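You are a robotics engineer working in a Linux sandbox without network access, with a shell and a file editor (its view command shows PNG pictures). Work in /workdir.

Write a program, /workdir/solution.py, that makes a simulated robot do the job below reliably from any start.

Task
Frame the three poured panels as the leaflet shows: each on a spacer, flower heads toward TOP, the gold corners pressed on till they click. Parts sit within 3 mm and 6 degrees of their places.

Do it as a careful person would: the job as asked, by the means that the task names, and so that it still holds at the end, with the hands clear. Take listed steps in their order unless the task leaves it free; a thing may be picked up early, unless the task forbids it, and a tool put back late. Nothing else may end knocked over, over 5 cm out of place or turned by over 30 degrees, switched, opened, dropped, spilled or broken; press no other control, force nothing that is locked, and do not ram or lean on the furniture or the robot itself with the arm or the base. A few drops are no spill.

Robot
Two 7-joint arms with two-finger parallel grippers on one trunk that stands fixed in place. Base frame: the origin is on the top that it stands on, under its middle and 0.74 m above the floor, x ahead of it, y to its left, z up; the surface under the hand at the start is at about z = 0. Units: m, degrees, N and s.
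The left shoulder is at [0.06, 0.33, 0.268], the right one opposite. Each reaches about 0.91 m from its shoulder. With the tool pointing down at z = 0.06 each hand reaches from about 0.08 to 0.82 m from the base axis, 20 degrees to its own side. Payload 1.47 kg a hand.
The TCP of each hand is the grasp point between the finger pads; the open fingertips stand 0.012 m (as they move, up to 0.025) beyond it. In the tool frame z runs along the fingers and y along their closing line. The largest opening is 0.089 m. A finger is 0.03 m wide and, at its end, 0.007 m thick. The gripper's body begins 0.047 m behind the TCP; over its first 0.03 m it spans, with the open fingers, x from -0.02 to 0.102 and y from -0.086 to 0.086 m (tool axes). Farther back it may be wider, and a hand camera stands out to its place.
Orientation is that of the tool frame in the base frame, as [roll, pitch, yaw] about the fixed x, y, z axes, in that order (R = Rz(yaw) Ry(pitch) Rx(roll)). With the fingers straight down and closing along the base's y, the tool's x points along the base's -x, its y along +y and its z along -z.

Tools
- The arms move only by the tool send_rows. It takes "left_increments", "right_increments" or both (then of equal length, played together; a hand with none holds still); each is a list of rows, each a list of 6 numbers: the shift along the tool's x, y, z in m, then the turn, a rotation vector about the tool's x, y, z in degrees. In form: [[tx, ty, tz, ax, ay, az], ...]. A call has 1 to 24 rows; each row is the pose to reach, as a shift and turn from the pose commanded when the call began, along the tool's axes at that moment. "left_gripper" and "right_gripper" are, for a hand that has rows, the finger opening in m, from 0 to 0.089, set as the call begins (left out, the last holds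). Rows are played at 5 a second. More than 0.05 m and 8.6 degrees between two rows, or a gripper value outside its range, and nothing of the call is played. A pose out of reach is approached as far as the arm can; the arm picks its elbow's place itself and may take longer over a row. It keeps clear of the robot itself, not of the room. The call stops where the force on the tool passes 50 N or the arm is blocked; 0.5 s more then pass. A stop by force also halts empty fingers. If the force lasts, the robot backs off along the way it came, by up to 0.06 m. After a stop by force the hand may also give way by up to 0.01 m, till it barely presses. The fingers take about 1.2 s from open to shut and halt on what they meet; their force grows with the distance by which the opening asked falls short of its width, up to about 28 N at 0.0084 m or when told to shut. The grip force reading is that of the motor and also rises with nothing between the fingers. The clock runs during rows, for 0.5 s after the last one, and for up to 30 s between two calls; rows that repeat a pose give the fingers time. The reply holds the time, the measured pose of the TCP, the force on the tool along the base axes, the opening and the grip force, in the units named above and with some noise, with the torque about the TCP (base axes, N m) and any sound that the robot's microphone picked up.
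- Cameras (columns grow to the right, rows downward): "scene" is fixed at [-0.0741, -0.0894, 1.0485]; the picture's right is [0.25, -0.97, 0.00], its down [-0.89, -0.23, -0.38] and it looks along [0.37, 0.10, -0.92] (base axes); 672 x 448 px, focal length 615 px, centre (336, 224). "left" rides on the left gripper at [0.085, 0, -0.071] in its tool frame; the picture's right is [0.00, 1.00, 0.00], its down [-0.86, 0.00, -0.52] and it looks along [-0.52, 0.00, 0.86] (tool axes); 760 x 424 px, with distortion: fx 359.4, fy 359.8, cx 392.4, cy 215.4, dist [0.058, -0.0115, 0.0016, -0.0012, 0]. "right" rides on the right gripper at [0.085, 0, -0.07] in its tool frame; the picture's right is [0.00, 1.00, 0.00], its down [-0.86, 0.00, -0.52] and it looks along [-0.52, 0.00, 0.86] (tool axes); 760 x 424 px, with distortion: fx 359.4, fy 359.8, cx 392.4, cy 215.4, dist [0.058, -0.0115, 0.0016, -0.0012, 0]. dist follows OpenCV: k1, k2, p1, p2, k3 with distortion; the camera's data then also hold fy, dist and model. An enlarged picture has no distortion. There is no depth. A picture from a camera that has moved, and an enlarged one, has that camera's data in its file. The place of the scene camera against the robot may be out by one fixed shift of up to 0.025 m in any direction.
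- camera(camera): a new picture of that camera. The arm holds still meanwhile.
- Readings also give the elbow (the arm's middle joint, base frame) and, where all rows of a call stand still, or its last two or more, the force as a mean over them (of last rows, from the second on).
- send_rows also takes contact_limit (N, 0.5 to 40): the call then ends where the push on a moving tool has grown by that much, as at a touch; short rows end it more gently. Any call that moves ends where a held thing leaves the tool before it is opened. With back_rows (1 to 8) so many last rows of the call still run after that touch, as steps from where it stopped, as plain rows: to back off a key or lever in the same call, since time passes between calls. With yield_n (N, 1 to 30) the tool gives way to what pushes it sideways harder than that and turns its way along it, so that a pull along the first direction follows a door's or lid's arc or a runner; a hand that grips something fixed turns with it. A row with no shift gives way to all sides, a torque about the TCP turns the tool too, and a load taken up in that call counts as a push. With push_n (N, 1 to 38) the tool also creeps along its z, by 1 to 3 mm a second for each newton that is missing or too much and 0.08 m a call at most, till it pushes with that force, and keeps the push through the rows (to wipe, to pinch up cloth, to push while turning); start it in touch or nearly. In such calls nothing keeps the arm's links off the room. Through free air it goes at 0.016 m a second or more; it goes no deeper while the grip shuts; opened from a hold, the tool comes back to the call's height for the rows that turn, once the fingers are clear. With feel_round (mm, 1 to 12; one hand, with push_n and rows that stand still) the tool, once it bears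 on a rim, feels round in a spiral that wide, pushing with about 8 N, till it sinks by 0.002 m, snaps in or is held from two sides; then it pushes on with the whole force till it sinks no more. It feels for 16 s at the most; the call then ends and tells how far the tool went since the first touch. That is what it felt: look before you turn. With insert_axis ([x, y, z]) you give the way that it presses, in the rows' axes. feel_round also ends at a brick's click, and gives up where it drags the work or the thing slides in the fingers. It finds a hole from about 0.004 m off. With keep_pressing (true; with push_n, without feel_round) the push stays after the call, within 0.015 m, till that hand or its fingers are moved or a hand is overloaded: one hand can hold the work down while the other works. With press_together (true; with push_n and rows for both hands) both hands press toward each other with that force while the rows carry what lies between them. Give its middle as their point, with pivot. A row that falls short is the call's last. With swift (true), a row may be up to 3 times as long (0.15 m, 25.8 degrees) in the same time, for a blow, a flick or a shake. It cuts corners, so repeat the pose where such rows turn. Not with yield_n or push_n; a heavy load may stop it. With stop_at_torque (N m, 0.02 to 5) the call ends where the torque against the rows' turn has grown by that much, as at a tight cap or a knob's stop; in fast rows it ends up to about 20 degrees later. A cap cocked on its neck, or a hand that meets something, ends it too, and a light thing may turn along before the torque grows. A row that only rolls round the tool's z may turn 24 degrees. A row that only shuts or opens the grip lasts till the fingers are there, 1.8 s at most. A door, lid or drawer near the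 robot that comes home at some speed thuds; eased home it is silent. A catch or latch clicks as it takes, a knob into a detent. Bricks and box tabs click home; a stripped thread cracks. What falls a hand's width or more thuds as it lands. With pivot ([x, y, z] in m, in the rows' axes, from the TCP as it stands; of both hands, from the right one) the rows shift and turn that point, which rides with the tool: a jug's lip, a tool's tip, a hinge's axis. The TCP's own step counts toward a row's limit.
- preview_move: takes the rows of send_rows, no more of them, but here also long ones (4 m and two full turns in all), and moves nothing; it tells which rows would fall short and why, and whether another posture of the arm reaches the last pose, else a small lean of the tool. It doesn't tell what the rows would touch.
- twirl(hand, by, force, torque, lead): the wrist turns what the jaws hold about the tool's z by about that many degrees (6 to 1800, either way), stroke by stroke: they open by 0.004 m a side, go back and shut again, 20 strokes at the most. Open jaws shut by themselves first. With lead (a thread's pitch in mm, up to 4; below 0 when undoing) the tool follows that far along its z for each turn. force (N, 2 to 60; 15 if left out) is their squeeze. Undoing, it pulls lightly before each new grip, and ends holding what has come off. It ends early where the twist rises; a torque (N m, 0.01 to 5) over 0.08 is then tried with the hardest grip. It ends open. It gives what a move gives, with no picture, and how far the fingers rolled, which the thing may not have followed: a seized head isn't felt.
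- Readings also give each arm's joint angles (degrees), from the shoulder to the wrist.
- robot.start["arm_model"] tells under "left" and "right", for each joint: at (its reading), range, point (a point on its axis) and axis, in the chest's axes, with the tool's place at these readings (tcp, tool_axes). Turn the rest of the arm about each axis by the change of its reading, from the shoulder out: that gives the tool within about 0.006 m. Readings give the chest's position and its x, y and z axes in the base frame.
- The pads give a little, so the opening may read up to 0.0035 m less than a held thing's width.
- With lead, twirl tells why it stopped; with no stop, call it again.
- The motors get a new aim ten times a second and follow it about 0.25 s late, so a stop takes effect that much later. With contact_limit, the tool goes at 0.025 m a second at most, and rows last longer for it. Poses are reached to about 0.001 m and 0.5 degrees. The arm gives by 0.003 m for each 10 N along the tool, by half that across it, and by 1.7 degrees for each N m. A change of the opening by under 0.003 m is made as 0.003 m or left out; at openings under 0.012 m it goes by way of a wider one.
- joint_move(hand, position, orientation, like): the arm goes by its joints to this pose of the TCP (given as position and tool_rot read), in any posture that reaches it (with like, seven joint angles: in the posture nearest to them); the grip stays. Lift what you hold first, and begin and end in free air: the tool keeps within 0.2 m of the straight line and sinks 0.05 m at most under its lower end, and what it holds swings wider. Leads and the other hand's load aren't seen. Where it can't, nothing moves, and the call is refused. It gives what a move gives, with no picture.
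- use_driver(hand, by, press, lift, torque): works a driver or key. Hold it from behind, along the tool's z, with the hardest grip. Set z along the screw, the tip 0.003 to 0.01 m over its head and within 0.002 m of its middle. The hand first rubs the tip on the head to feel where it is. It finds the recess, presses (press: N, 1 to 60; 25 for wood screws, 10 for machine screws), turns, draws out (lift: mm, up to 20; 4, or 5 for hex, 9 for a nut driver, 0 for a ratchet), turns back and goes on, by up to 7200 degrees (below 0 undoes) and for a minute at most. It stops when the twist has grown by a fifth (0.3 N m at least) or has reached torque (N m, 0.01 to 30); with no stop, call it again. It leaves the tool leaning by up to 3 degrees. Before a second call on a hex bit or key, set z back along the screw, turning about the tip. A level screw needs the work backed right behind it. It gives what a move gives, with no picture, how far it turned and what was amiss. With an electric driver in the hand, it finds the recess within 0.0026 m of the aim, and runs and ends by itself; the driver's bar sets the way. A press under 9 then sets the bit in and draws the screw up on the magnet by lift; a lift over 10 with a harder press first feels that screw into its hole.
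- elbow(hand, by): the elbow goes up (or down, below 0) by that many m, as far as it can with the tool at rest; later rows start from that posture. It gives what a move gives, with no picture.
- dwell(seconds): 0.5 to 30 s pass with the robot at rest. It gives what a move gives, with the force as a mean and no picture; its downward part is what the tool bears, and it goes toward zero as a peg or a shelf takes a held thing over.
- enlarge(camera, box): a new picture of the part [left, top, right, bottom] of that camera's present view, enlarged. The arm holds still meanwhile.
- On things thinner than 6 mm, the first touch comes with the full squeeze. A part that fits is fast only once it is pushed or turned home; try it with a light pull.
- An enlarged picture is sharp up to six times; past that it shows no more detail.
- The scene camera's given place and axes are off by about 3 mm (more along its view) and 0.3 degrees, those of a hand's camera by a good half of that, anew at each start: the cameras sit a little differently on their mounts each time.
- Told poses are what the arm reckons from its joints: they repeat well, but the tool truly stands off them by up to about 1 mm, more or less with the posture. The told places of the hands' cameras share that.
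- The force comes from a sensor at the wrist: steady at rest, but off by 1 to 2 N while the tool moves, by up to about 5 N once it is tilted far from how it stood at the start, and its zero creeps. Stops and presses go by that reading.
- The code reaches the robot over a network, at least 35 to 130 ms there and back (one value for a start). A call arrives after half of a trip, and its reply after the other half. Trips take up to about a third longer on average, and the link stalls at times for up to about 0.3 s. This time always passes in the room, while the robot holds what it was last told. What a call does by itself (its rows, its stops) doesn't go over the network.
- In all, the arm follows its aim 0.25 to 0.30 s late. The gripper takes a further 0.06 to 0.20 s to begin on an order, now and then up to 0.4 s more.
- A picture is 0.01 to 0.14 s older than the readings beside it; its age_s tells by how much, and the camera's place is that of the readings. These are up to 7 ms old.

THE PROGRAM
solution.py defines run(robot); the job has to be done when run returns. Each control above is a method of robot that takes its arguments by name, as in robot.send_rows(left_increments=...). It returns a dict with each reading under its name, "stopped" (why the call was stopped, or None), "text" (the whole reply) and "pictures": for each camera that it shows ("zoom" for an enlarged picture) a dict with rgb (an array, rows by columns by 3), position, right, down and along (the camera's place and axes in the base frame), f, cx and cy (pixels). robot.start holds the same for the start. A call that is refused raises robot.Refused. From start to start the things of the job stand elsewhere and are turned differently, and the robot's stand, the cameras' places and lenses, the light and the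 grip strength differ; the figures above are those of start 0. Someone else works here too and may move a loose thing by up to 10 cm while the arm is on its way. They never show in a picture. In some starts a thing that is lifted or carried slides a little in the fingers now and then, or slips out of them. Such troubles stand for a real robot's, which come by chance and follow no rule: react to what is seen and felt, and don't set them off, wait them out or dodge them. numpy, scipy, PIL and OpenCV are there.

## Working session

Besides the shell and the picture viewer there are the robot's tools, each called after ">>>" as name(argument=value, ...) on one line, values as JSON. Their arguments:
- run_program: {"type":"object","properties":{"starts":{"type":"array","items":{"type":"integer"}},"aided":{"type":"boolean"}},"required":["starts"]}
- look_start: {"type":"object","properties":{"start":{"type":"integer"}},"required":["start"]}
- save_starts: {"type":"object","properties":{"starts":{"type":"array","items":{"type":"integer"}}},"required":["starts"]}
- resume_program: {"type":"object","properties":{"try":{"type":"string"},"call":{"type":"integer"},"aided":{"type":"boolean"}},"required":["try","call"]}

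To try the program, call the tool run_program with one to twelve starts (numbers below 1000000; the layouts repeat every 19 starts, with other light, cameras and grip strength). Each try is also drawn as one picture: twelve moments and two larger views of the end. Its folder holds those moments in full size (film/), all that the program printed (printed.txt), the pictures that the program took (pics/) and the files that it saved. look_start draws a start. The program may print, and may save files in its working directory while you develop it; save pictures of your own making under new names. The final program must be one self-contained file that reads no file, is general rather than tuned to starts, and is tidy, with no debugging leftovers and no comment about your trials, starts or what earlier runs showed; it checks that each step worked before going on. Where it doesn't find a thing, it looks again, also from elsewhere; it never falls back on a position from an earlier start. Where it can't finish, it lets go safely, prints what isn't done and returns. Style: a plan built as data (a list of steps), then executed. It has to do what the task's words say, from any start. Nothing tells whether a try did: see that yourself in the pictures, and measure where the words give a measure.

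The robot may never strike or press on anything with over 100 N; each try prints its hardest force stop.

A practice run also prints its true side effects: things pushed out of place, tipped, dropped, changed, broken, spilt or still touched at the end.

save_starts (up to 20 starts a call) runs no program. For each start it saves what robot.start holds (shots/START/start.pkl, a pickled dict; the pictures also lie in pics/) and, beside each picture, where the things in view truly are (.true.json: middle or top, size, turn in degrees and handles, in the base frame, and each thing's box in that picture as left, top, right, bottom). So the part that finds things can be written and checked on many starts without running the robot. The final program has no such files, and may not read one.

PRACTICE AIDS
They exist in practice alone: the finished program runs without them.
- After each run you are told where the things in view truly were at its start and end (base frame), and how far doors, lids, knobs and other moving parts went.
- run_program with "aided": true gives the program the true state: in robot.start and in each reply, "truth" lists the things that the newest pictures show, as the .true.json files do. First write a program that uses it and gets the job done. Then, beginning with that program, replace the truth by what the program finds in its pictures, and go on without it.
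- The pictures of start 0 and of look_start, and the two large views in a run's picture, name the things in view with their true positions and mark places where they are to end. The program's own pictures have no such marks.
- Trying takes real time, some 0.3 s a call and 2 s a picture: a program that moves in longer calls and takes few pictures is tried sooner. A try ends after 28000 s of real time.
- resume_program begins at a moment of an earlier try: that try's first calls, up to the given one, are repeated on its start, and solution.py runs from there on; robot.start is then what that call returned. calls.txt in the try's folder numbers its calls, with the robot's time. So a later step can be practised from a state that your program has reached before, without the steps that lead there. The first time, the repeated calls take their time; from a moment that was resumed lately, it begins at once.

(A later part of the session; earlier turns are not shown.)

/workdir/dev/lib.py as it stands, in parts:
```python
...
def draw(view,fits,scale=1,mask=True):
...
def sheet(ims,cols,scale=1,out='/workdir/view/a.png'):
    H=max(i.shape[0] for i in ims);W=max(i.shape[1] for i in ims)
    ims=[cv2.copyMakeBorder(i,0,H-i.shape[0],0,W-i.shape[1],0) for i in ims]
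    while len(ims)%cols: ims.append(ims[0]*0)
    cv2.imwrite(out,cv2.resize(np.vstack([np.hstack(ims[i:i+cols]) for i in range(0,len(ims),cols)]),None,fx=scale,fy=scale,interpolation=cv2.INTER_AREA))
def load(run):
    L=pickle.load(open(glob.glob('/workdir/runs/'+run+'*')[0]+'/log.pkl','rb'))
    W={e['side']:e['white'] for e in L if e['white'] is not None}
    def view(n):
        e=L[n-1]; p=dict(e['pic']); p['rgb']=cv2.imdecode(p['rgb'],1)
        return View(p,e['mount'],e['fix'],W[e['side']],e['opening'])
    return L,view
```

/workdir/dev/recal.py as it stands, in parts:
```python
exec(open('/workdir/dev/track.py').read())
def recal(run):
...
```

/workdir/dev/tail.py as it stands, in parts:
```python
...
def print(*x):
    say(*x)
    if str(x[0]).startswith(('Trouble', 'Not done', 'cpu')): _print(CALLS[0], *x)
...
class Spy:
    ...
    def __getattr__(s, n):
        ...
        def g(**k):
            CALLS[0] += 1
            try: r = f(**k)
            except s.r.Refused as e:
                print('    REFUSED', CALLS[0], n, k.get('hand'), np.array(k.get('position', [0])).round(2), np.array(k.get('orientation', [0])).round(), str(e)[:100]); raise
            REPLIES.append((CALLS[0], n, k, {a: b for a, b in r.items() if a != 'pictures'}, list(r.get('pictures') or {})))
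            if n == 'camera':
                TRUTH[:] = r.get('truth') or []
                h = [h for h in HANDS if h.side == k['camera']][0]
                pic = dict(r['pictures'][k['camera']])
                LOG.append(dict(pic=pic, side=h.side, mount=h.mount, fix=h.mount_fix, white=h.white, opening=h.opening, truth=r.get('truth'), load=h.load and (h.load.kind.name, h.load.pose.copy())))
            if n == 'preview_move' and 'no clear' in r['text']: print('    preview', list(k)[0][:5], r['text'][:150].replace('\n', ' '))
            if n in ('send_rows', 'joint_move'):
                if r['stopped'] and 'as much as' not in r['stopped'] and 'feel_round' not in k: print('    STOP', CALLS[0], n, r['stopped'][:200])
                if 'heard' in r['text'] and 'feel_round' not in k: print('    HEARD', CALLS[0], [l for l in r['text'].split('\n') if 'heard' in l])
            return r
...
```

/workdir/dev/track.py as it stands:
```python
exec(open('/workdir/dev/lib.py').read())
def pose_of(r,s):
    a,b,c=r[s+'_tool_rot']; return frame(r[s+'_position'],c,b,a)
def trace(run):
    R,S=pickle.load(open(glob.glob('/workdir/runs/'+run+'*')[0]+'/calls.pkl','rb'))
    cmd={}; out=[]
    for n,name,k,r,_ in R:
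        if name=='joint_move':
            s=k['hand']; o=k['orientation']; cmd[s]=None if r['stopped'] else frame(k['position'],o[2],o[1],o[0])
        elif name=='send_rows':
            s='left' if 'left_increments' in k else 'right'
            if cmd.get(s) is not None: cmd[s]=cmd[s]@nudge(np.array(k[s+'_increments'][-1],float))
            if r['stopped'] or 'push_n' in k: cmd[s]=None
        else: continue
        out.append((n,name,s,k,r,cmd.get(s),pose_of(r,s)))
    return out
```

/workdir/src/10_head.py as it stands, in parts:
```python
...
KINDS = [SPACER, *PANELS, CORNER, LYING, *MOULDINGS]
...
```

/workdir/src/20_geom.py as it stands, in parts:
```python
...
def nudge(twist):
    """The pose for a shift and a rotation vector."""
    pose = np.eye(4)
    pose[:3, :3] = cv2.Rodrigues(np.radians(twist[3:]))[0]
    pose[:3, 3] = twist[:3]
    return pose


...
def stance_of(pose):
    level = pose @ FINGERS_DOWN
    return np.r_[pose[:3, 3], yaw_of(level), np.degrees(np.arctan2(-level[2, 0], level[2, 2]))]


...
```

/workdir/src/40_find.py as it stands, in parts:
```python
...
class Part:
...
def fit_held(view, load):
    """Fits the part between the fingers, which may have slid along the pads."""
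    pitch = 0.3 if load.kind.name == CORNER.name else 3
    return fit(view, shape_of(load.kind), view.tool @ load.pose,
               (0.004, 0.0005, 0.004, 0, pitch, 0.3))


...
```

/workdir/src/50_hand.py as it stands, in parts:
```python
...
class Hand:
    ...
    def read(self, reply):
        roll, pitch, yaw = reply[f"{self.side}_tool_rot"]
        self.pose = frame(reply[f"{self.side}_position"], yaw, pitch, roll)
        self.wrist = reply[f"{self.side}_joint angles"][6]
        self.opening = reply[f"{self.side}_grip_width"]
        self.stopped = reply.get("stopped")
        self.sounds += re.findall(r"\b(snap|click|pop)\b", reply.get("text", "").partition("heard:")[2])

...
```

```bash
cd /workdir && awk '/call 614 step 6/,/call 830 step/' runs/019_start29/log.txt | cut -c1-200; awk '/call 1139 step/,/call 1439 step/' runs/019_start29/log.txt | cut -c1-170
```

```text
---- call 614 step 6 corner
616/70 R way    corner 180 180 0 0 1.9
621/71 R sight  corner L [208. 107.   4.] 0.90 err [-0.7 -0. ] yaw 9 tilt 90 z [0.004, 0.028]
623/71 R way    corner 180 180 0 0 1.9
637/71 R set    [-0.  -0.  -0.1]
644/72 R sight  corner L [ 241. -427.    4.] 0.97 err [ 0.3 -0.1] yaw 1 tilt 90 z [0.004, 0.028]
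657/73 R set    [-0.3 -0.3  0.1]
661/73 R way    corner 90 0 0 0 1.5
666/74 R sight  corner [ 240. -428.    4.] 0.77 err [-0.  -0.9] yaw 0 tilt 0 z [0.004, 0.038]
668/74 R way    corner 90 0 0 15 1.7
679/75 R hover  corner [ 4.2 -0.  -6.2 -0.  -0. ] 17 0.53 err [-6.3 -0.4] yaw 0 tilt 0
679/75   board  [-0.2  1.   0.1] 179 0.82
681/75 R down   [ 1.4  0.4 -4.3] F [ 0. -0. -0.] 
682/75 R circle [ 2.2  0.2 -4.1] F [0. 0. 3.] 
683/75 R circle [ 2.3  0.2 -4.1] F [1. 0. 3.] 
684/75 R circle [ 0.2  0.4 -4.5] F [ 1. -1.  5.] 
687/76 R hover  corner [ 2.2 -0.1 -3.  -0.  -0. ] 18 0.58 err [-9.1 -0.5] yaw 0 tilt 1
687/76   board  [-0.   0.2  0. ] 200 0.86
689/76 R down   [ 0.4  0.2 -1.3] F [ 0. -0. -0.] 
689/76 R under  [1.4 1.3 1.4 1.4]
694/77   board  [-0.3 -0.5 -0.2] 237 0.99
694/77   check  corner [ 0.  0. -0.] 0 0.00
Trouble: the corner doesn't sit in its place.
738/85 R whole  ([0.1, 0.3, 0.1], 483, 0.76) ([0.1, 0.3, 0.1], 483, 0.76)
738/85   board  [ 0.4 -0.8 -0. ] 298 0.92
738/85 L survey [ 0.3  -0.08] -83 lon(312,278,0) corL(486,98,83) corL(426,234,6) sho(312,228,0) corL(478,170,45) sho(312,180,0) corL(198,74,109) lon(312,324,0)
---- call 738 step 6 corner
740/85 R way    corner 180 0 0 0 0.3
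744/86 R sight  corner L [200.  74.   4.] 0.78 err [-3.7 -0.8] yaw -1 tilt 62 z [0.0, 0.037]
746/86 R way    corner 180 0 0 0 0.3
759/86 R set    [ 0.2 -0.1  4.2]
766/87 R sight  corner L [ 278. -394.    4.] 0.92 err [ 0.2 -0.3] yaw 1 tilt 90 z [0.004, 0.028]
Trouble: the right arm can't tip the corner.
    REFUSED 782 joint_move right [ 0.29 -0.39  0.11] [180.  30.  31.] it found no way there; nothing moved
784/88 R set    [0.2 0.4 0.2]
830/96 R whole  ([-0.5, 1.0, -0.0], 485, 0.76) ([-0.5, 1.0, -0.0], 486, 0.77)
830/96   board  [ 0.4 -0.8 -0. ] 316 0.97
830/96 L survey [ 0.3  -0.08] -83 lon(312,278,0) corL(486,98,83) corL(478,170,45) corL(426,234,6) sho(312,228,0) sho(312,180,0) lon(312,324,0) corL(278,-393,32)
---- call 830 step 6 corner
---- call 1139 step 10 long moulding
1145/120 L way    long moulding 180 0 0 0 0.7
1150/121 L sight  long moulding [310. 324.   4.] 0.99 err [ 1.5 -0.7] yaw -0 tilt 0 z [0.004, 0.028]
1152/121 L way    long moulding 180 0 0 0 0.7
1166/122 L hover  long m [-2.1 -0.5  0.6  0.1  0. ] 72 0.90 err [-0.5 -0.6] yaw -0 tilt 0
1166/122   board  [ 0.5  0.7 -0.2] 119 0.71
1167/122 L enter  [-2.7 -0.2 49.9  0.1  3.2  0.1] F [-0. -0.  1.] 
1168/122 L enter  [-3.2  0.3 32.7  0.1  3.2  0.1] F [-0. -1.  0.] 
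1169/122 L enter  [-0.9  0.8 32.5  0.1  3.3  0.1] F [-1.  2.  1.] 
1170/122 L enter  [-0.   0.  27.  -0.1  0.4  0.3] F [0. 3. 1.] 
1171/122 L enter  [-0.   0.4 25.8 -0.1 -0.   0.1] F [-0.  5.  3.] 
1172/122 L down   [ -0.1   0.2 -11. ] F [-1.  3.  2.] 
1173/122 L circle [ -0.3   0.2 -10.9] F [-0.  4.  4.] 
1174/122 L circle [-0.8 -0.6 -2. ] F [-0.  2.  2.] 
1175/123 L hover  long m [-0.3  0.   1.6  2.  -0.3] 47 0.61 err [-0.5 -0.8] yaw -1 tilt 0
1175/123 L under  [ 8.1  8.1 -1.6 -1.5]
1179/124 L hover  long m [ 0.5 -0.3 -1.2 -2.6  0.2] 73 0.89 err [-0.7 -1. ] yaw 0 tilt 3
1179/124   board  [ 1.3  0.1 -0.3] 111 0.73
1180/124 L enter  [-3.1  0.2 50.   0.2  3.1 -0. ] F [-0. -1.  1.] 
1181/124 L enter  [-2.9 -0.1 32.9  0.1  3.1 -0. ] F [ 0. -1.  0.] 
1182/124 L enter  [-1.1  0.4 32.7  0.1  3.1  0.2] F [-0.  3.  2.] 
1183/124 L enter  [ 0.6 -0.2 27.3 -0.2  0.5  0.1] F [-0.  3.  1.] 
1184/124 L enter  [ 0.6  0.5 25.7 -0.1 -0.2 -0.1] F [0. 3. 2.] 
1185/124 L down   [ -0.2   0.5 -10.9] F [-0.  0.  2.] 
1186/124 L circle [-0.7 -0.3 -2.7] F [ 1. -0.  0.] 
1187/124 L circle [-0.2 -0.1 -1.2] F [ 1. -0.  4.] 
1188/125 L hover  long m [-0.2  0.1  1.4  1.6 -0.2] 44 0.56 err [-0.6 -0.2] yaw -0 tilt 1
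1188/125 L under  [ 5.8  5.8 -0.7 -0.7]
1192/126 L hover  long m [ 0.4 -0.2 -0.9 -2.2  0.2] 73 0.89 err [-1.2 -0.5] yaw -0 tilt 3
1192/126   board  [ 1.1  0.1 -0.3] 105 0.69
1193/126 L enter  [-2.4  0.1 50.2  0.3  3.   0.2] F [-0. -0.  1.] 
1194/126 L enter  [-3.  -0.2 32.8 -0.2  3.  -0.3] F [ 0. -1.  1.] 
1195/126 L enter  [-1.1 -0.3 33.  -0.4  3.4  0.1] F [-1.  4.  2.] 
1196/126 L enter  [-0.2  0.3 26.6 -0.   0.5  0.2] F [-0.  3.  1.] 
1197/126 L enter  [-0.3  0.5 25.1 -0.  -0.   0.1] F [-1.  4.  3.] 
1198/126 L down   [  0.4   0.7 -10.2] F [-0.  3.  2.] 
1199/126 L circle [-0.2 -0.1 -3.9] F [-0.  4.  2.] 
1200/126 L circle [-0.6 -0.3 -0.4] F [-1.  2.  3.] 
1201/127 L hover  long m [-0.7  0.3  2.3  2.1 -0.2] 48 0.61 err [0. 0.] yaw -1 tilt 0
1201/127 L under  [ 7.   7.  -2.1 -2.1]
1205/128 L hover  long m [ 0.7 -0.3 -2.1 -2.1  0.2] 72 0.89 err [-0.6 -0.4] yaw 0 tilt 2
1205/128   board  [ 1.1  0.5 -0.3] 113 0.74
1206/128 L enter  [-2.4  0.4 50.3 -0.1  3.1  0.2] F [-0. -0.  1.] 
1207/128 L enter  [-3.2 -0.3 32.6 -0.1  3.1  0.2] F [ 0. -0.  0.] 
1208/128 L enter  [-1.1 -0.  32.6 -0.1  3.3 -0.2] F [-1.  4.  2.] 
1209/128 L enter  [-0.1 -0.  27.2  0.2  0.6 -0.1] F [-1.  3.  1.] 
1210/128 L enter  [ 0.1  0.2 25.3  0.1 -0.2 -0.1] F [-1.  4.  2.] 
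1211/128 L down   [  0.4   0.5 -11.1] F [-0.  2.  2.] 
1212/128 L circle [  0.1   0.5 -11. ] F [-0.  6.  5.] 
1213/128 L circle [-0.5 -0.4 -5.5] F [1. 2. 2.] 
1214/128 L circle [-0.7  0.3 -1. ] F [1. 1. 3.] 
1215/129 L hover  long m [ 0.1  0.1  1.3  1.6 -0.2] 41 0.52 err [-1.5  0.2] yaw -1 tilt 1
1215/129 L under  [ 5.7  5.6 -1.2 -1.2]
Trouble: the long moulding won't go home.
1224/129 L set    [ 0.6 -0.1  1.8]
1271/137 R whole  ([0.1, 0.4, 0.2], 513, 0.7) ([0.1, 0.4, 0.2], 513, 0.7)
1271/137   board  [ 0.4 -0.7 -0.1] 253 0.95
1271/137 L survey [ 0.3  -0.08] -84 lon(312,278,0) lon(312,324,0) sho(312,228,0) sho(312,180,0)
---- call 1271 step 10 long moulding
1278/137 L way    long moulding 180 180 0 0 0.8
1283/138 L sight  long moulding [311. 323.   4.] 0.99 err [ 1.7 -1.3] yaw 0 tilt 0 z [0.004, 0.028]
1285/138 L way    long moulding 180 180 0 0 0.8
1299/139 L hover  long m [-2.1 -0.5 -0.2  0.3  0. ] 82 1.00 err [1.2 1. ] yaw -0 tilt 0
1299/139   board  [ 0.9  0.  -0.3] 118 0.72
1300/139 L enter  [-2.5  0.1 50.  -0.2  3.1  0.1] F [ 0. -1.  1.] 
1301/139 L enter  [-2.7  0.2 33.3 -0.1  3.1  0.1] F [ 1. -1.  1.] 
1302/139 L enter  [ 0.6 -0.4 32.9  0.3  3.2 -0. ] F [ 1. -1.  1.] 
1303/139 L enter  [ 1.  -0.1 27.6  0.3  0.4 -0.1] F [ 0. -2.  1.] 
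1304/139 L enter  [ 0.3 -0.2 25.  -0.1 -0.1 -0.1] F [ 0. -0.  1.] 
1305/139 L down   [ -0.1   0.5 -11.1] F [0. 0. 2.] 
1306/139 L circle [-0.2 -0.6 -0.4] F [ 2. -1.  0.] 
1307/140 L hover  long m [-0.4 -0.4  3.7  1.4  0.2] 51 0.64 err [ 1.  -0.2] yaw -0 tilt 0
1307/140 L under  [6.8 6.8 1.4 1.3]
1311/141 L hover  long m [ 0.5  0.3 -3.2 -1.7 -0.2] 82 1.00 err [1.  0.7] yaw 0 tilt 2
1311/141   board  [-0.2  0.1  0. ] 110 0.73
1312/141 L enter  [-2.2 -0.3 50.4 -0.1  3.2 -0.1] F [ 0. -1.  1.] 
1313/141 L enter  [-2.8  0.1 33.  -0.2  3.2 -0.1] F [ 1. -1.  1.] 
1314/141 L enter  [ 0.1 -0.5 32.8 -0.2  3.2 -0.1] F [ 1. -1.  0.] 
1315/141 L enter  [ 0.7  0.2 28.3  0.3  0.4 -0.2] F [ 1. -4.  1.] 
1316/141 L enter  [ 0.8 -0.  24.9 -0.1 -0.2  0.3] F [ 0. -2.  1.] 
1317/141 L down   [ 0.4 -0.2 -5.6] F [ 0. -1. -0.] 
1318/141 L circle [-0.5 -1.  -1.6] F [2. 1. 5.] 
1319/142 L hover  long m [ 0.1 -0.2  4.1  0.4  0.3] 50 0.64 err [0.6 0.5] yaw 0 tilt 1
1319/142 L under  [7.6 7.6 2.6 2.6]
1323/143 L hover  long m [ 0.3  0.3 -2.6 -2.3 -0.2] 77 0.96 err [1.  0.7] yaw 0 tilt 3
1323/143   board  [-1.7 -1.9  0.1] 113 0.74
1324/143 L enter  [-2.7  0.2 49.9  0.   3.3 -0.1] F [ 0. -1.  1.] 
1325/143 L enter  [-2.6 -0.1 33.   0.   3.2 -0.1] F [ 0. -1.  1.] 
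1326/143 L enter  [ 0.7 -0.1 33.5  0.   3.2 -0.1] F [ 0. -1.  1.] 
1327/143 L enter  [ 0.9 -0.1 27.6  0.2  0.5  0. ] F [ 1. -3.  1.] 
1328/143 L enter  [ 0.7 -0.5 24.5 -0.2 -0.   0. ] F [ 0. -2.  1.] 
1329/143 L down   [-0.2 -0.4 -0.5] F [ 1. -1.  2.] 
1330/144 L hover  long m [ 0.2 -0.4  4.1  1.4  0.1] 49 0.64 err [ 0.6 -0. ] yaw -0 tilt 0
1330/144 L under  [7.6 7.5 1.5 1.4]
1334/145 L hover  long m [-0.1  0.4 -3.8 -1.6 -0.2] 77 0.97 err [1.1 1. ] yaw -0 tilt 2
1334/145   board  [ 0.1  0.  -0. ] 111 0.72
1335/145 L enter  [-2.4 -0.3 50.7 -0.1  3.1  0. ] F [ 1. -1.  1.] 
1336/145 L enter  [-2.7 -0.7 33.  -0.1  3.   0. ] F [ 0. -1.  0.] 
1337/145 L enter  [ 0.5  0.3 33.2 -0.1  3.   0. ] F [ 1. -1.  0.] 
1338/145 L enter  [ 1.1  0.2 27.8 -0.1  0.4  0. ] F [ 0. -2.  1.] 
1339/145 L enter  [-0.1  0.3 24.4  0.  -0.1  0.1] F [ 0. -1.  1.] 
1340/145 L down   [-0.2 -0.6 -0.6] F [ 1. -2.  2.] 
1341/146 L hover  long m [ 0.2 -0.4  4.   1.5  0.1] 50 0.64 err [ 0.9 -0.2] yaw -0 tilt 0
1341/146 L under  [7.5 7.5 1.6 1.6]
Trouble: the long moulding won't go home.
1350/146 L set    [-0.2  0.1  2. ]
1396/154 R whole  ([-1.3, 0.6, 0.3], 512, 0.7) ([-1.3, 0.6, 0.3], 512, 0.7)
1396/154   board  [ 0.3 -0.8 -0. ] 256 0.96
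1396/154 L survey [ 0.3  -0.08] -84 lon(312,278,0) sho(312,228,0) lon(312,322,0) sho(312,180,0)
---- call 1396 step 10 long moulding
1403/154 L way    long moulding 180 0 0.015 0 1.0
1408/155 L sight  long moulding [311. 322.   4.] 0.99 err [ 1.6 -1.1] yaw 0 tilt 0 z [0.004, 0.028]
1410/155 L way    long moulding 180 0 0.015 0 1.0
1424/156 L hover  long m [-1.5 -0.3 -0.1  0.3  0.1] 61 0.91 err [-0.8  0. ] yaw 0 tilt 0
1424/156   board  [ 0.4  0.3 -0.2] 159 0.82
1425/156 L enter  [-3.2  0.4 50.   0.3  3.1  0.2] F [ 1. -1.  1.] 
1426/156 L enter  [-2.7 -0.4 32.7 -0.2  3.1 -0.4] F [ 0. -1.  1.] 
1427/156 L enter  [-0.6 -0.4 32.9 -0.2  3.3 -0.2] F [0. 2. 1.] 
1428/156 L enter  [ 0.4 -0.2 27.1 -0.1  0.3  0.1] F [-1.  4.  1.] 
1429/156 L enter  [ 0.2  0.1 25.8 -0.1 -0.2  0. ] F [-1.  2.  2.] 
1430/156 L down   [ -0.2   0.9 -10.4] F [0. 1. 1.] 
1431/156 L circle [-0.8 -0.3 -0.4] F [0. 2. 3.] 
1432/157 L hover  long m [-0.1 -0.   0.3  2.9 -0.3] 30 0.45 err [-1.4 -0.6] yaw -1 tilt 1
1432/157 L under  [ 0.6  0.8 -0.4 -0.3]
1439/158   board  [ 0.9 -0.2 -0.3] 168 0.94
1439/158   check  long m [ 0.  -0.2  0.1] 131 0.68
---- call 1439 step 11 long moulding
```

```bash
cd /workdir && cat > /tmp/a.py <<'E'
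exec(open('/workdir/dev/lib.py').read())
L,view=load('019_start29')
ims=[]
for n in (123,144,157,75):
    v=view(n); e=L[n-1]
    k=[k for k in KINDS if k.name==e['load'][0]][0]
    f=fit_held(v,Part(k,e['load'][1]))
    print(n,[ (t['name'],t['centre'],t['tilt'],t['foot_top_z']) for t in e['truth'] if 'size' in t and ('long' in t['name'] or 'corner' in t['name'])])
    ims.append(draw(v,[f],1))
sheet(ims,2)
E
rm -f view/a.png; python3 /tmp/a.py
```

```text
123 [('long moulding', [0.399, -0.067, 0.026], 0, [0.013, 0.039]), ('long moulding', [0.312, 0.277, 0.016], 0, [0.004, 0.028]), ('corner block', [0.196, 0.035, 0.029], 0, [0.012, 0.046]), ('corner block', [0.224, -0.21, 0.029], 0, [0.012, 0.046]), ('corner block', [0.413, -0.189, 0.029], 0, [0.012, 0.046]), ('corner block', [0.385, 0.057, 0.029], 0, [0.012, 0.046])]
144 [('long moulding', [0.397, -0.069, 0.024], 0, [0.012, 0.036]), ('long moulding', [0.312, 0.277, 0.016], 0, [0.004, 0.028]), ('corner block', [0.196, 0.035, 0.029], 0, [0.012, 0.046]), ('corner block', [0.221, -0.211, 0.029], 0, [0.012, 0.046]), ('corner block', [0.41, -0.192, 0.029], 0, [0.012, 0.046]), ('corner block', [0.385, 0.054, 0.029], 0, [0.012, 0.046])]
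157 [('long moulding', [0.398, -0.07, 0.025], 1, [0.012, 0.037]), ('long moulding', [0.312, 0.277, 0.016], 0, [0.004, 0.028]), ('corner block', [0.197, 0.035, 0.029], 0, [0.012, 0.046]), ('corner block', [0.221, -0.211, 0.029], 0, [0.012, 0.046]), ('corner block', [0.41, -0.193, 0.029], 0, [0.012, 0.046]), ('corner block', [0.386, 0.053, 0.029], 0, [0.012, 0.046])]
75 [('long moulding', [0.312, 0.325, 0.016], 0, [0.004, 0.028]), ('long moulding', [0.312, 0.277, 0.016], 0, [0.004, 0.028]), ('corner block', [0.194, 0.034, 0.089], 0, [0.072, 0.106]), ('corner block', [0.477, 0.171, 0.012], 90, [0.0, 0.024]), ('corner block', [0.486, 0.1, 0.012], 90, [0.0, 0.024]), ('corner block', [0.425, 0.235, 0.016], 90, [0.004, 0.028])]
```

View /workdir/view/a.png

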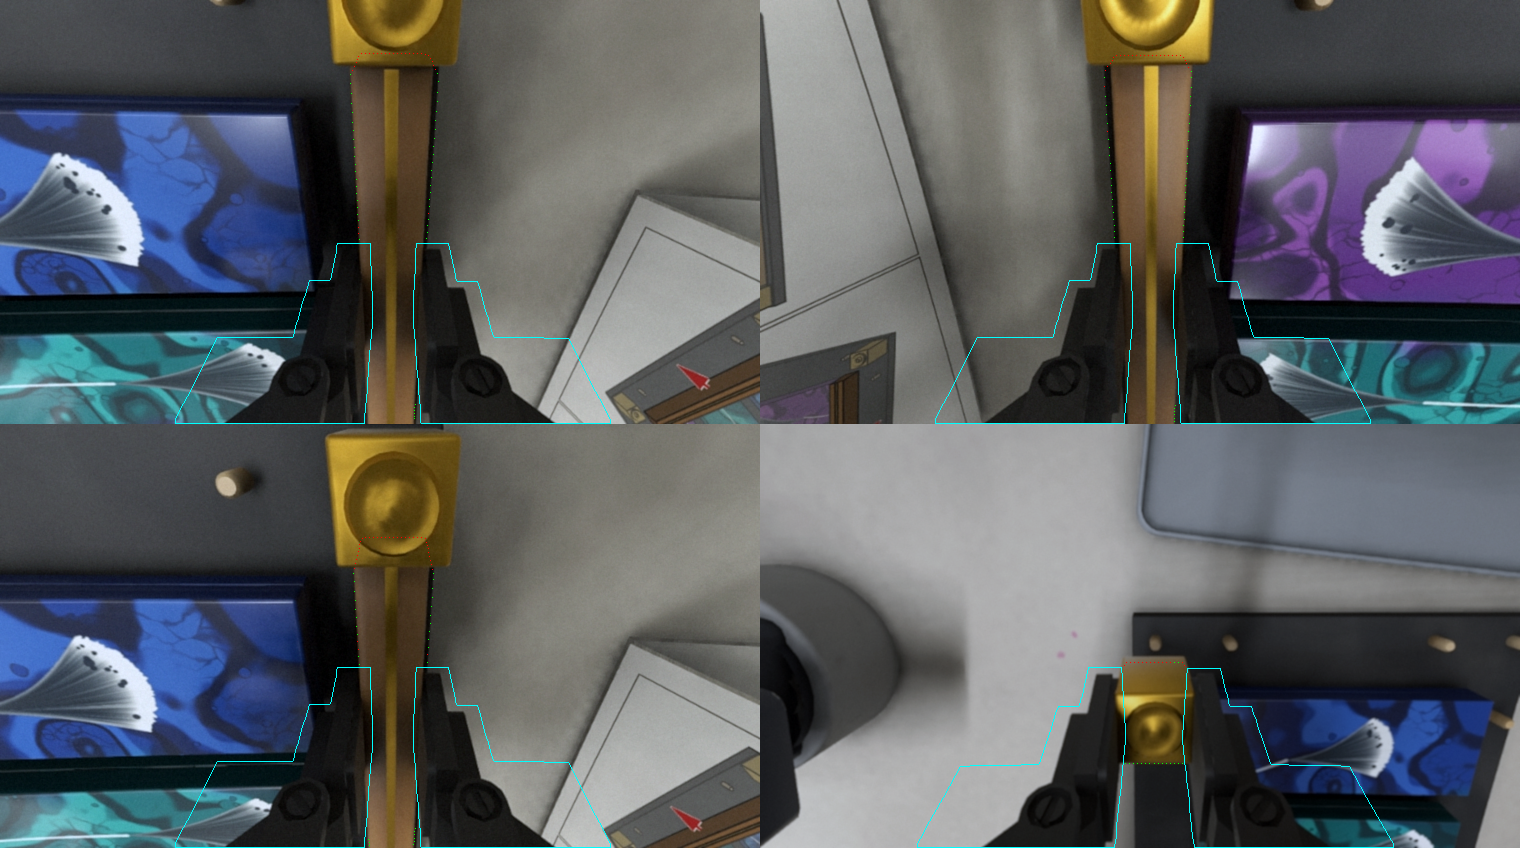

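```bash
cd /workdir && cat > /tmp/a.py <<'E'
exec(open('/workdir/dev/track.py').read())
R,S=pickle.load(open('runs/019_start31/calls.pkl','rb'))
last={}
for n,name,k,r,_ in R:
    if name in('joint_move','send_rows'): last={s:pose_of(r,s) for s in('left','right')}
    if name=='preview_move' and (494<n<530 or 420<n<442):
        s='left' if 'left_increments' in k else 'right'
        st=stance_of(last[s]@nudge(np.array(k[s+'_increments'][-1])))
        print(n,s,st.round(3),r['text'][:230].replace('\n',' '))
E
python3 /tmp/a.py; awk '/call 377 step/,/call 569 step/' runs/019_start31/log.txt | cut -c1-200
```

```text
423 right [  0.27  -0.44   0.04 148.85  -0.04] every row is in reach
424 right [  0.12  -0.23   0.05 -86.11   0.03] right hand would fall short: row 1 (row 1: joint 2, 4 at its end (1 is at the shoulder); short by 0.208 m and 111.0 degrees; another posture of the arm reaches the last pose)
430 right [  0.27  -0.44   0.04 149.62  -0.  ] every row is in reach
431 right [  0.12  -0.22   0.05 -86.26  -0.  ] right hand would fall short: row 1 (row 1: the arm would meet the robot's body; short by 0.206 m and 28.0 degrees; another posture of the arm reaches the last pose)
500 left [ 0.26 -0.44  0.04 61.1  -0.09] left hand would fall short: row 1 (row 1: the arm is stretched; short by 0.075 m and 2.0 degrees; no clear posture reaches the last pose from here)
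501 left [  0.26  -0.44   0.04 151.1   -0.05] left hand would fall short: row 1 (row 1: the arm is stretched; short by 0.075 m and 4.0 degrees; no clear posture reaches the last pose from here)
502 left [   0.27   -0.43    0.04 -118.9   -14.91] left hand would fall short: row 1 (row 1: the arm is stretched; short by 0.028 m and 4.0 degrees; no clear posture reaches the last pose from here; it does with the tool turned by [-28.0, -8.0, 5.0] degrees about the base axes)
503 left [   0.27   -0.43    0.04 -118.9   -14.91] left hand would fall short: row 1 (row 1: the arm is stretched; short by 0.028 m and 4.0 degrees; no clear posture reaches the last pose from here; it does with the tool turned by [-28.0, -8.0, 5.0] degrees about the base axes)
504 right [  0.27  -0.44   0.04 151.1    0.09] every row is in reach
505 right [   0.12   -0.22    0.05 -176.13    0.1 ] right hand would fall short: row 1 (row 1: the arm would meet the robot's body; short by 0.217 m and 41.0 degrees; no clear posture reaches the last pose from here)
506 left [  0.26  -0.44   0.04 -28.9    0.05] left hand would fall short: row 1 (row 1: the arm is stretched; short by 0.075 m and 8.0 degrees; no clear posture reaches the last pose from here)
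507 left [   0.26   -0.44    0.04 -118.9     0.09] left hand would fall short: row 1 (row 1: the arm is stretched; short by 0.075 m and 10.0 degrees; no clear posture reaches the last pose from here)
508 left [  0.26  -0.43   0.04 -28.9  -14.95] left hand would fall short: row 1 (row 1: the arm would meet the other arm; short by 0.097 m and 10.0 degrees; no clear posture reaches the last pose from here; it does with the tool turned by [-25.0, 14.0, -8.0] degrees about the
509 left [ 0.26 -0.44  0.04 61.1  -0.09] left hand would fall short: row 1 (row 1: the arm is stretched; short by 0.075 m and 2.0 degrees; no clear posture reaches the last pose from here)
510 left [  0.26  -0.44   0.04 151.1   -0.05] left hand would fall short: row 1 (row 1: the arm is stretched; short by 0.075 m and 4.0 degrees; no clear posture reaches the last pose from here)
511 right [   0.27   -0.44    0.04 -118.9     0.05] every row is in reach
512 right [   0.12   -0.22    0.05 -176.13    0.1 ] right hand would fall short: row 1 (row 1: the arm would meet the robot's body; short by 0.217 m and 41.0 degrees; no clear posture reaches the last pose from here)
513 left [  0.26  -0.43   0.04 -28.9  -14.95] left hand would fall short: row 1 (row 1: the arm would meet the other arm; short by 0.097 m and 10.0 degrees; no clear posture reaches the last pose from here; it does with the tool turned by [-25.0, 14.0, -8.0] degrees about the
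514 right [ 0.27 -0.44  0.04 61.1  -0.05] right hand would fall short: row 1 (row 1: joint 2, 7 at its end (1 is at the shoulder); short by 0.072 m and 44.0 degrees; another posture of the arm reaches the last pose)
515 right [   0.12   -0.22    0.05 -176.13    0.1 ] right hand would fall short: row 1 (row 1: the arm would meet the robot's body; short by 0.217 m and 41.0 degrees; no clear posture reaches the last pose from here)
516 left [  0.26  -0.44   0.04 -28.9    0.05] left hand would fall short: row 1 (row 1: the arm is stretched; short by 0.075 m and 8.0 degrees; no clear posture reaches the last pose from here)
517 left [   0.26   -0.44    0.04 -118.9     0.09] left hand would fall short: row 1 (row 1: the arm is stretched; short by 0.075 m and 10.0 degrees; no clear posture reaches the last pose from here)
518 right [  0.27  -0.44   0.05 151.1  -14.91] every row is in reach
519 right [   0.13   -0.22    0.06 -176.13  -14.9 ] right hand would fall short: row 1 (row 1: the arm would meet the robot's body; short by 0.169 m and 33.0 degrees; no clear posture reaches the last pose from here; it does with the tool turned by [-29.0, -2.0, 8.0] degrees about 
520 left [ 0.26 -0.44  0.04 61.1  -0.09] left hand would fall short: row 1 (row 1: the arm is stretched; short by 0.075 m and 2.0 degrees; no clear posture reaches the last pose from here)
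521 left [  0.26  -0.44   0.04 151.1   -0.05] left hand would fall short: row 1 (row 1: the arm is stretched; short by 0.075 m and 4.0 degrees; no clear posture reaches the last pose from here)
522 right [   0.27   -0.43    0.05 -118.9   -14.95] every row is in reach
523 right [   0.13   -0.22    0.06 -176.13  -14.9 ] right hand would fall short: row 1 (row 1: the arm would meet the robot's body; short by 0.169 m and 33.0 degrees; no clear posture reaches the last pose from here; it does with the tool turned by [-29.0, -2.0, 8.0] degrees about 
524 right [  0.26  -0.44   0.05  61.1  -15.05] right hand would fall short: row 1 (row 1: joint 2, 7 at its end (1 is at the shoulder); short by 0.09 m and 55.0 degrees; another posture of the arm reaches the last pose)
525 right [   0.13   -0.22    0.06 -176.13  -14.9 ] right hand would fall short: row 1 (row 1: the arm would meet the robot's body; short by 0.169 m and 33.0 degrees; no clear posture reaches the last pose from here; it does with the tool turned by [-29.0, -2.0, 8.0] degrees about 
526 left [ 0.27 -0.43  0.04 61.1  14.91] left hand would fall short: row 1 (row 1: the arm is stretched; short by 0.025 m and 1.0 degrees; no clear posture reaches the last pose from here; it does with the tool turned by [-28.0, -8.0, 5.0] degrees about the base axes)
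527 left [  0.26  -0.43   0.04 151.1   14.95] left hand would fall short: row 1 (row 1: the arm would meet the other arm; short by 0.085 m and 5.0 degrees; no clear posture reaches the last pose from here; it does with the tool turned by [-25.0, 14.0, -8.0] degrees about the 
528 left [  0.26  -0.44   0.04 -28.9    0.05] left hand would fall short: row 1 (row 1: the arm is stretched; short by 0.075 m and 8.0 degrees; no clear posture reaches the last pose from here)
529 left [   0.26   -0.44    0.04 -118.9     0.09] left hand would fall short: row 1 (row 1: the arm is stretched; short by 0.075 m and 10.0 degrees; no clear posture reaches the last pose from here)
---- call 377 step 8 corner
379/46 R way    corner 270 90 0 -15 4.1
382/47 R sight  corner L [332. 142.   4.] 0.78 err [0.  0.4] yaw -7 tilt 90 z [0.004, 0.028]
384/47 R way    corner 0 180 0 -15 5.5
400/47 R set    [0.4 0.3 0.1]
407/48 R sight  corner L [ 268. -438.    4.] 0.81 err [0.1 0. ] yaw -1 tilt 90 z [0.004, 0.028]
420/49 R set    [-0.3 -0.4 -0.5]
424/49 R way    corner 90 0 0 0 9.7
429/50 R sight  corner [ 268. -439.    4.] 0.71 err [-0.2 -0.1] yaw 1 tilt 0 z [0.004, 0.038]
431/50 R way    corner 0 0 0 0 9.7
    REFUSED 442 joint_move right [ 0.12 -0.23  0.11] [180.   0.  94.] it found no way there; nothing moved
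Trouble: the right arm can't carry the corner there.
447/50 R set    [ 0.1 -0.1  3.3]
494/58 R whole  ([0.6, 0.0, 0.2], 526, 0.78) ([0.6, 0.0, 0.2], 526, 0.78)
494/58   board  [-0.4 -0.1 -0.2] 272 0.95
494/58 L survey [ 0.21 -0.1 ] -86 lon(314,278,0) sho(314,228,0) corL(482,240,167) lon(314,324,0) sho(314,180,0) cor(266,-437,151)
---- call 494 step 8 corner
    preview left_ left hand would fall short: row 1 (row 1: the arm is stretched; short by 0.075 m and 2.0 degrees; no clear posture reaches the last pose from here)
    preview left_ left hand would fall short: row 1 (row 1: the arm is stretched; short by 0.075 m and 4.0 degrees; no clear posture reaches the last pose from here)
    preview left_ left hand would fall short: row 1 (row 1: the arm is stretched; short by 0.028 m and 4.0 degrees; no clear posture reaches the last pose from here; it
    preview left_ left hand would fall short: row 1 (row 1: the arm is stretched; short by 0.028 m and 4.0 degrees; no clear posture reaches the last pose from here; it
    preview right right hand would fall short: row 1 (row 1: the arm would meet the robot's body; short by 0.217 m and 41.0 degrees; no clear posture reaches the last p
    preview left_ left hand would fall short: row 1 (row 1: the arm is stretched; short by 0.075 m and 8.0 degrees; no clear posture reaches the last pose from here)
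    preview left_ left hand would fall short: row 1 (row 1: the arm is stretched; short by 0.075 m and 10.0 degrees; no clear posture reaches the last pose from here)
    preview left_ left hand would fall short: row 1 (row 1: the arm would meet the other arm; short by 0.097 m and 10.0 degrees; no clear posture reaches the last pose 
    preview left_ left hand would fall short: row 1 (row 1: the arm is stretched; short by 0.075 m and 2.0 degrees; no clear posture reaches the last pose from here)
    preview left_ left hand would fall short: row 1 (row 1: the arm is stretched; short by 0.075 m and 4.0 degrees; no clear posture reaches the last pose from here)
    preview right right hand would fall short: row 1 (row 1: the arm would meet the robot's body; short by 0.217 m and 41.0 degrees; no clear posture reaches the last p
    preview left_ left hand would fall short: row 1 (row 1: the arm would meet the other arm; short by 0.097 m and 10.0 degrees; no clear posture reaches the last pose 
    preview right right hand would fall short: row 1 (row 1: the arm would meet the robot's body; short by 0.217 m and 41.0 degrees; no clear posture reaches the last p
    preview left_ left hand would fall short: row 1 (row 1: the arm is stretched; short by 0.075 m and 8.0 degrees; no clear posture reaches the last pose from here)
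    preview left_ left hand would fall short: row 1 (row 1: the arm is stretched; short by 0.075 m and 10.0 degrees; no clear posture reaches the last pose from here)
    preview right right hand would fall short: row 1 (row 1: the arm would meet the robot's body; short by 0.169 m and 33.0 degrees; no clear posture reaches the last p
    preview left_ left hand would fall short: row 1 (row 1: the arm is stretched; short by 0.075 m and 2.0 degrees; no clear posture reaches the last pose from here)
    preview left_ left hand would fall short: row 1 (row 1: the arm is stretched; short by 0.075 m and 4.0 degrees; no clear posture reaches the last pose from here)
    preview right right hand would fall short: row 1 (row 1: the arm would meet the robot's body; short by 0.169 m and 33.0 degrees; no clear posture reaches the last p
    preview right right hand would fall short: row 1 (row 1: the arm would meet the robot's body; short by 0.169 m and 33.0 degrees; no clear posture reaches the last p
    preview left_ left hand would fall short: row 1 (row 1: the arm is stretched; short by 0.025 m and 1.0 degrees; no clear posture reaches the last pose from here; it
    preview left_ left hand would fall short: row 1 (row 1: the arm would meet the other arm; short by 0.085 m and 5.0 degrees; no clear posture reaches the last pose f
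    preview left_ left hand would fall short: row 1 (row 1: the arm is stretched; short by 0.075 m and 8.0 degrees; no clear posture reaches the last pose from here)
    preview left_ left hand would fall short: row 1 (row 1: the arm is stretched; short by 0.075 m and 10.0 degrees; no clear posture reaches the last pose from here)
Trouble: no arm can bring the corner to its place.
569/66 R whole  ([0.4, 0.2, 0.2], 529, 0.78) ([0.4, 0.2, 0.2], 529, 0.78)
569/66   board  [-0.3 -0.1 -0.2] 274 0.96
569/66 L survey [ 0.21 -0.1 ] -86 lon(314,278,0) corL(482,240,167) sho(314,228,0) lon(314,324,0) sho(314,180,0) cor(266,-437,151)
---- call 569 step 8 corner
```

```bash
cd /workdir && grep -h "hover" runs/019_*/log.txt | awk '{print}' | grep -E "corner" | cut -c1-110 | head -50
```

```text
568/66 R hover  corner [-0.  -0.2  0.   0.   0. ] 34 0.92 err [-0.1  1.6] yaw -1 tilt 0
648/72 R hover  corner [-0.3 -0.3  0.1  0.   0. ] 31 0.84 err [-1.9 -0.5] yaw 0 tilt 1
725/78 R hover  corner [ 0.4 -0.4 -0.6  0.   0. ] 25 0.68 err [-1.6 -1.1] yaw 0 tilt 1
799/84 R hover  corner [ 0.6 -0.1 -0.2 -0.   0. ] 26 0.72 err [-1.3 -0.8] yaw 0 tilt 1
466/58 L hover  corner [-0.8  0.4  0.1  0.  -0. ] 39 0.97 err [-1.2  0.8] yaw -0 tilt 0
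505/61 R hover  corner [ 1.3  0.3 -0.2 -0.  -0. ] 29 0.83 err [-0.2  0. ] yaw 0 tilt 0
601/67 R hover  corner [ 0.8  0.3 -0.3 -0.  -0. ] 27 0.77 err [-0.4  0.8] yaw -0 tilt 0
692/73 R hover  corner [ 0.5  0.2 -0.1 -0.  -0. ] 28 0.80 err [0.  0.6] yaw -0 tilt 0
548/64 R hover  corner [ 1.4  0.2  0.5  0.  -0. ] 29 0.83 err [-0.  -0.3] yaw 0 tilt 0
644/70 R hover  corner [ 1.4 -0.1  0.1 -0.   0. ] 25 0.76 err [-0.  -0.7] yaw -0 tilt 0
738/76 R hover  corner [ 1.8  0.1  0.1  0.  -0. ] 24 0.71 err [-0.9 -0.4] yaw -0 tilt 0
826/82 R hover  corner [ 1.3  0.1  0.6  0.  -0. ] 30 0.86 err [-0.5  0.2] yaw 0 tilt 0
679/75 R hover  corner [ 4.2 -0.  -6.2 -0.  -0. ] 17 0.53 err [-6.3 -0.4] yaw 0 tilt 0
687/76 R hover  corner [ 2.2 -0.1 -3.  -0.  -0. ] 18 0.58 err [-9.1 -0.5] yaw 0 tilt 1
893/101 R hover  corner [-1.   0.1  0.8  0.  -0. ] 35 0.88 err [ 0.6 -0.4] yaw 0 tilt 0
971/107 R hover  corner [ 0.1 -0.  -2.  -0.   0. ] 39 0.95 err [-1.3  0.4] yaw 0 tilt 0
1045/113 R hover  corner [ 0.8  0.2  0.1  0.  -0. ] 35 0.81 err [-0.9  0.6] yaw 0 tilt 1
1126/119 R hover  corner [-0.4 -0.   0.5  0.   0. ] 35 0.88 err [-0.3  0.4] yaw 0 tilt 0
423/55 L hover  corner [ 1.5 -0.2  0.9  0.   0. ] 31 0.89 err [-0.6 -0.2] yaw -0 tilt 1
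457/58 L hover  corner [ 2.6  0.   0.1  0.  -0. ] 33 0.97 err [ 0.2 -0.5] yaw -0 tilt 0
603/73 R hover  corner [ 0.8  0.1  0.2 -0.  -0. ] 32 0.86 err [-1.1  0.9] yaw -0 tilt 0
677/79 R hover  corner [ 1.   0.1  0.5 -0.  -0. ] 28 0.76 err [-0.6  0.5] yaw -0 tilt 0
274/39 L hover  corner [ 2.4 -0.1  0.1 -0.  -0. ] 34 1.00 err [0.2 1.6] yaw 0 tilt 0
365/45 R hover  corner [ 0.3 -0.2 -2.2 -0.   0. ] 31 0.79 err [-1.2  0.1] yaw -0 tilt 0
558/70 R hover  corner [0.1 0.  0.  0.  0. ] 31 0.89 err [-1.4  0.9] yaw 0 tilt 0
635/76 R hover  corner [ 0.3 -0.   0.1  0.   0. ] 29 0.83 err [-0.5  0.9] yaw 0 tilt 0
710/82 R hover  corner [ 1.   0.  -0.1 -0.   0. ] 32 0.80 err [-0.6  0.1] yaw 0 tilt 0
789/88 R hover  corner [-0.3 -0.1  0.2  0.   0. ] 29 0.81 err [-0.6  0.4] yaw 0 tilt 0
563/75 R hover  corner [ 2.6  0.3  0.5 -0.  -0. ] 38 0.90 err [-0.4  0.4] yaw 0 tilt 1
689/89 R hover  corner [ 3.   0.3  0.4 -0.  -0.1] 39 0.95 err [-0.4 -0.1] yaw 0 tilt 0
805/103 R hover  corner [-0.2  0.4  0.8  0.  -0.1] 30 0.77 err [-0.   0.1] yaw 0 tilt 0
881/109 R hover  corner [ 0.6  0.3  0.3  0.  -0. ] 31 0.82 err [-0.2  0.3] yaw -0 tilt 0
```

```bash
cd /workdir && ls shots/0 shots/0/pics; python3 - <<'E'
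import json,glob
for s in range(19):
    T=json.load(open(glob.glob(f'shots/{s}/pics/*scene.true.json')[0]))
    T=T if isinstance(T,list) else T.get('things',T)
    if s==12:
        for t in T: print({k:v for k,v in t.items() if k!='box'})
    print(s,' '.join('%s(%d,%d,%d)'%(t['name'][:5],t['centre'][0]*1000,t['centre'][1]*1000,t['yaw']) for t in T if 'size' in t and ('tray' in t['name'] or 'board' in t['name'])))
E
```

```text
shots/0:
pics
start.pkl

shots/0/pics:
000_left.json
000_left.png
000_left.true.json
000_right.json
000_right.png
000_right.true.json
000_scene.json
000_scene.png
000_scene.true.json
0 backi(256,23,-22) mould(312,325,-90)
1 backi(288,33,175)
2 backi(298,65,-99) panel(292,-242,-91) mould(312,375,-90)
3 backi(332,-2,-9) panel(324,-296,-93)
4 backi(293,18,83) panel(319,-296,-90)
5 backi(305,-16,-170)
6 backi(332,-8,13) panel(317,-295,-90)
7 backi(299,32,-90) mould(312,325,-90) panel(304,-298,-88)
8 backi(232,13,-85) panel(319,-306,-93)
9 backi(307,67,-88) mould(312,375,-90)
10 backi(304,-76,-83) mould(312,225,-90)
11 backi(303,27,-89) mould(312,325,-90)
{'name': 'backing board', 'centre': [0.206, -0.094, 0.012], 'size': [0.274, 0.216, 0.023], 'yaw': -86.0, 'tilt': 0, 'foot_top_z': [0.0, 0.023]}
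{'name': 'spacer block', 'centre': [0.224, -0.321, 0.011], 'size': [0.034, 0.112, 0.014], 'yaw': -90.0, 'tilt': 0, 'foot_top_z': [0.004, 0.018]}
{'name': 'blue canvas panel', 'centre': [0.376, -0.492, 0.012], 'size': [0.055, 0.14, 0.016], 'yaw': -90.0, 'tilt': 0, 'foot_top_z': [0.004, 0.02]}
{'name': 'spacer block', 'centre': [0.224, -0.406, 0.011], 'size': [0.034, 0.112, 0.014], 'yaw': -90.0, 'tilt': 0, 'foot_top_z': [0.004, 0.018]}
{'name': 'teal canvas panel', 'centre': [0.377, -0.322, 0.012], 'size': [0.055, 0.14, 0.016], 'yaw': -90.0, 'tilt': 0, 'foot_top_z': [0.004, 0.02]}
{'name': 'spacer block', 'centre': [0.223, -0.491, 0.011], 'size': [0.034, 0.112, 0.014], 'yaw': -90.0, 'tilt': 0, 'foot_top_z': [0.004, 0.018]}
{'name': 'purple canvas panel', 'centre': [0.377, -0.407, 0.012], 'size': [0.055, 0.14, 0.016], 'yaw': -90.0, 'tilt': 0, 'foot_top_z': [0.004, 0.02]}
{'name': 'long moulding', 'centre': [0.312, 0.325, 0.016], 'size': [0.222, 0.018, 0.024], 'yaw': -180.0, 'tilt': 0, 'foot_top_z': [0.004, 0.028]}
{'name': 'long moulding', 'centre': [0.312, 0.277, 0.016], 'size': [0.222, 0.018, 0.024], 'yaw': -180.0, 'tilt': 0, 'foot_top_z': [0.004, 0.028]}
{'name': 'short moulding', 'centre': [0.312, 0.229, 0.016], 'size': [0.165, 0.018, 0.024], 'yaw': -180.0, 'tilt': 0, 'foot_top_z': [0.004, 0.028]}
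{'name': 'short moulding', 'centre': [0.312, 0.181, 0.016], 'size': [0.165, 0.018, 0.024], 'yaw': -180.0, 'tilt': 0, 'foot_top_z': [0.004, 0.028]}
{'name': 'corner block', 'centre': [0.481, 0.242, 0.012], 'size': [0.024, 0.024, 0.034], 'yaw': -12.0, 'tilt': 90, 'foot_top_z': [0.0, 0.024]}
{'name': 'corner block', 'centre': [0.332, 0.142, 0.016], 'size': [0.024, 0.024, 0.034], 'yaw': -25.0, 'tilt': 90, 'foot_top_z': [0.004, 0.028]}
{'name': 'corner block', 'centre': [0.242, 0.117, 0.016], 'size': [0.024, 0.024, 0.034], 'yaw': 75.0, 'tilt': 90, 'foot_top_z': [0.004, 0.028]}
{'name': 'corner block', 'centre': [0.402, 0.128, 0.021], 'size': [0.024, 0.024, 0.034], 'yaw': -90.0, 'tilt': 0, 'foot_top_z': [0.004, 0.038]}
{'name': 'panel tray', 'centre': [0.309, -0.407, 0.006], 'size': [0.27, 0.305, 0.011], 'yaw': -90.0, 'tilt': 0, 'foot_top_z': [0.0, 0.011]}
12 backi(206,-94,-86) panel(309,-407,-90)
13 backi(263,8,90)
14 backi(269,23,-79)
15 backi(323,-26,-1)
16 backi(257,-68,-171)
17 backi(308,-272,-92) mould(312,25,-90)
18 backi(299,-271,9) mould(322,23,-93)
```

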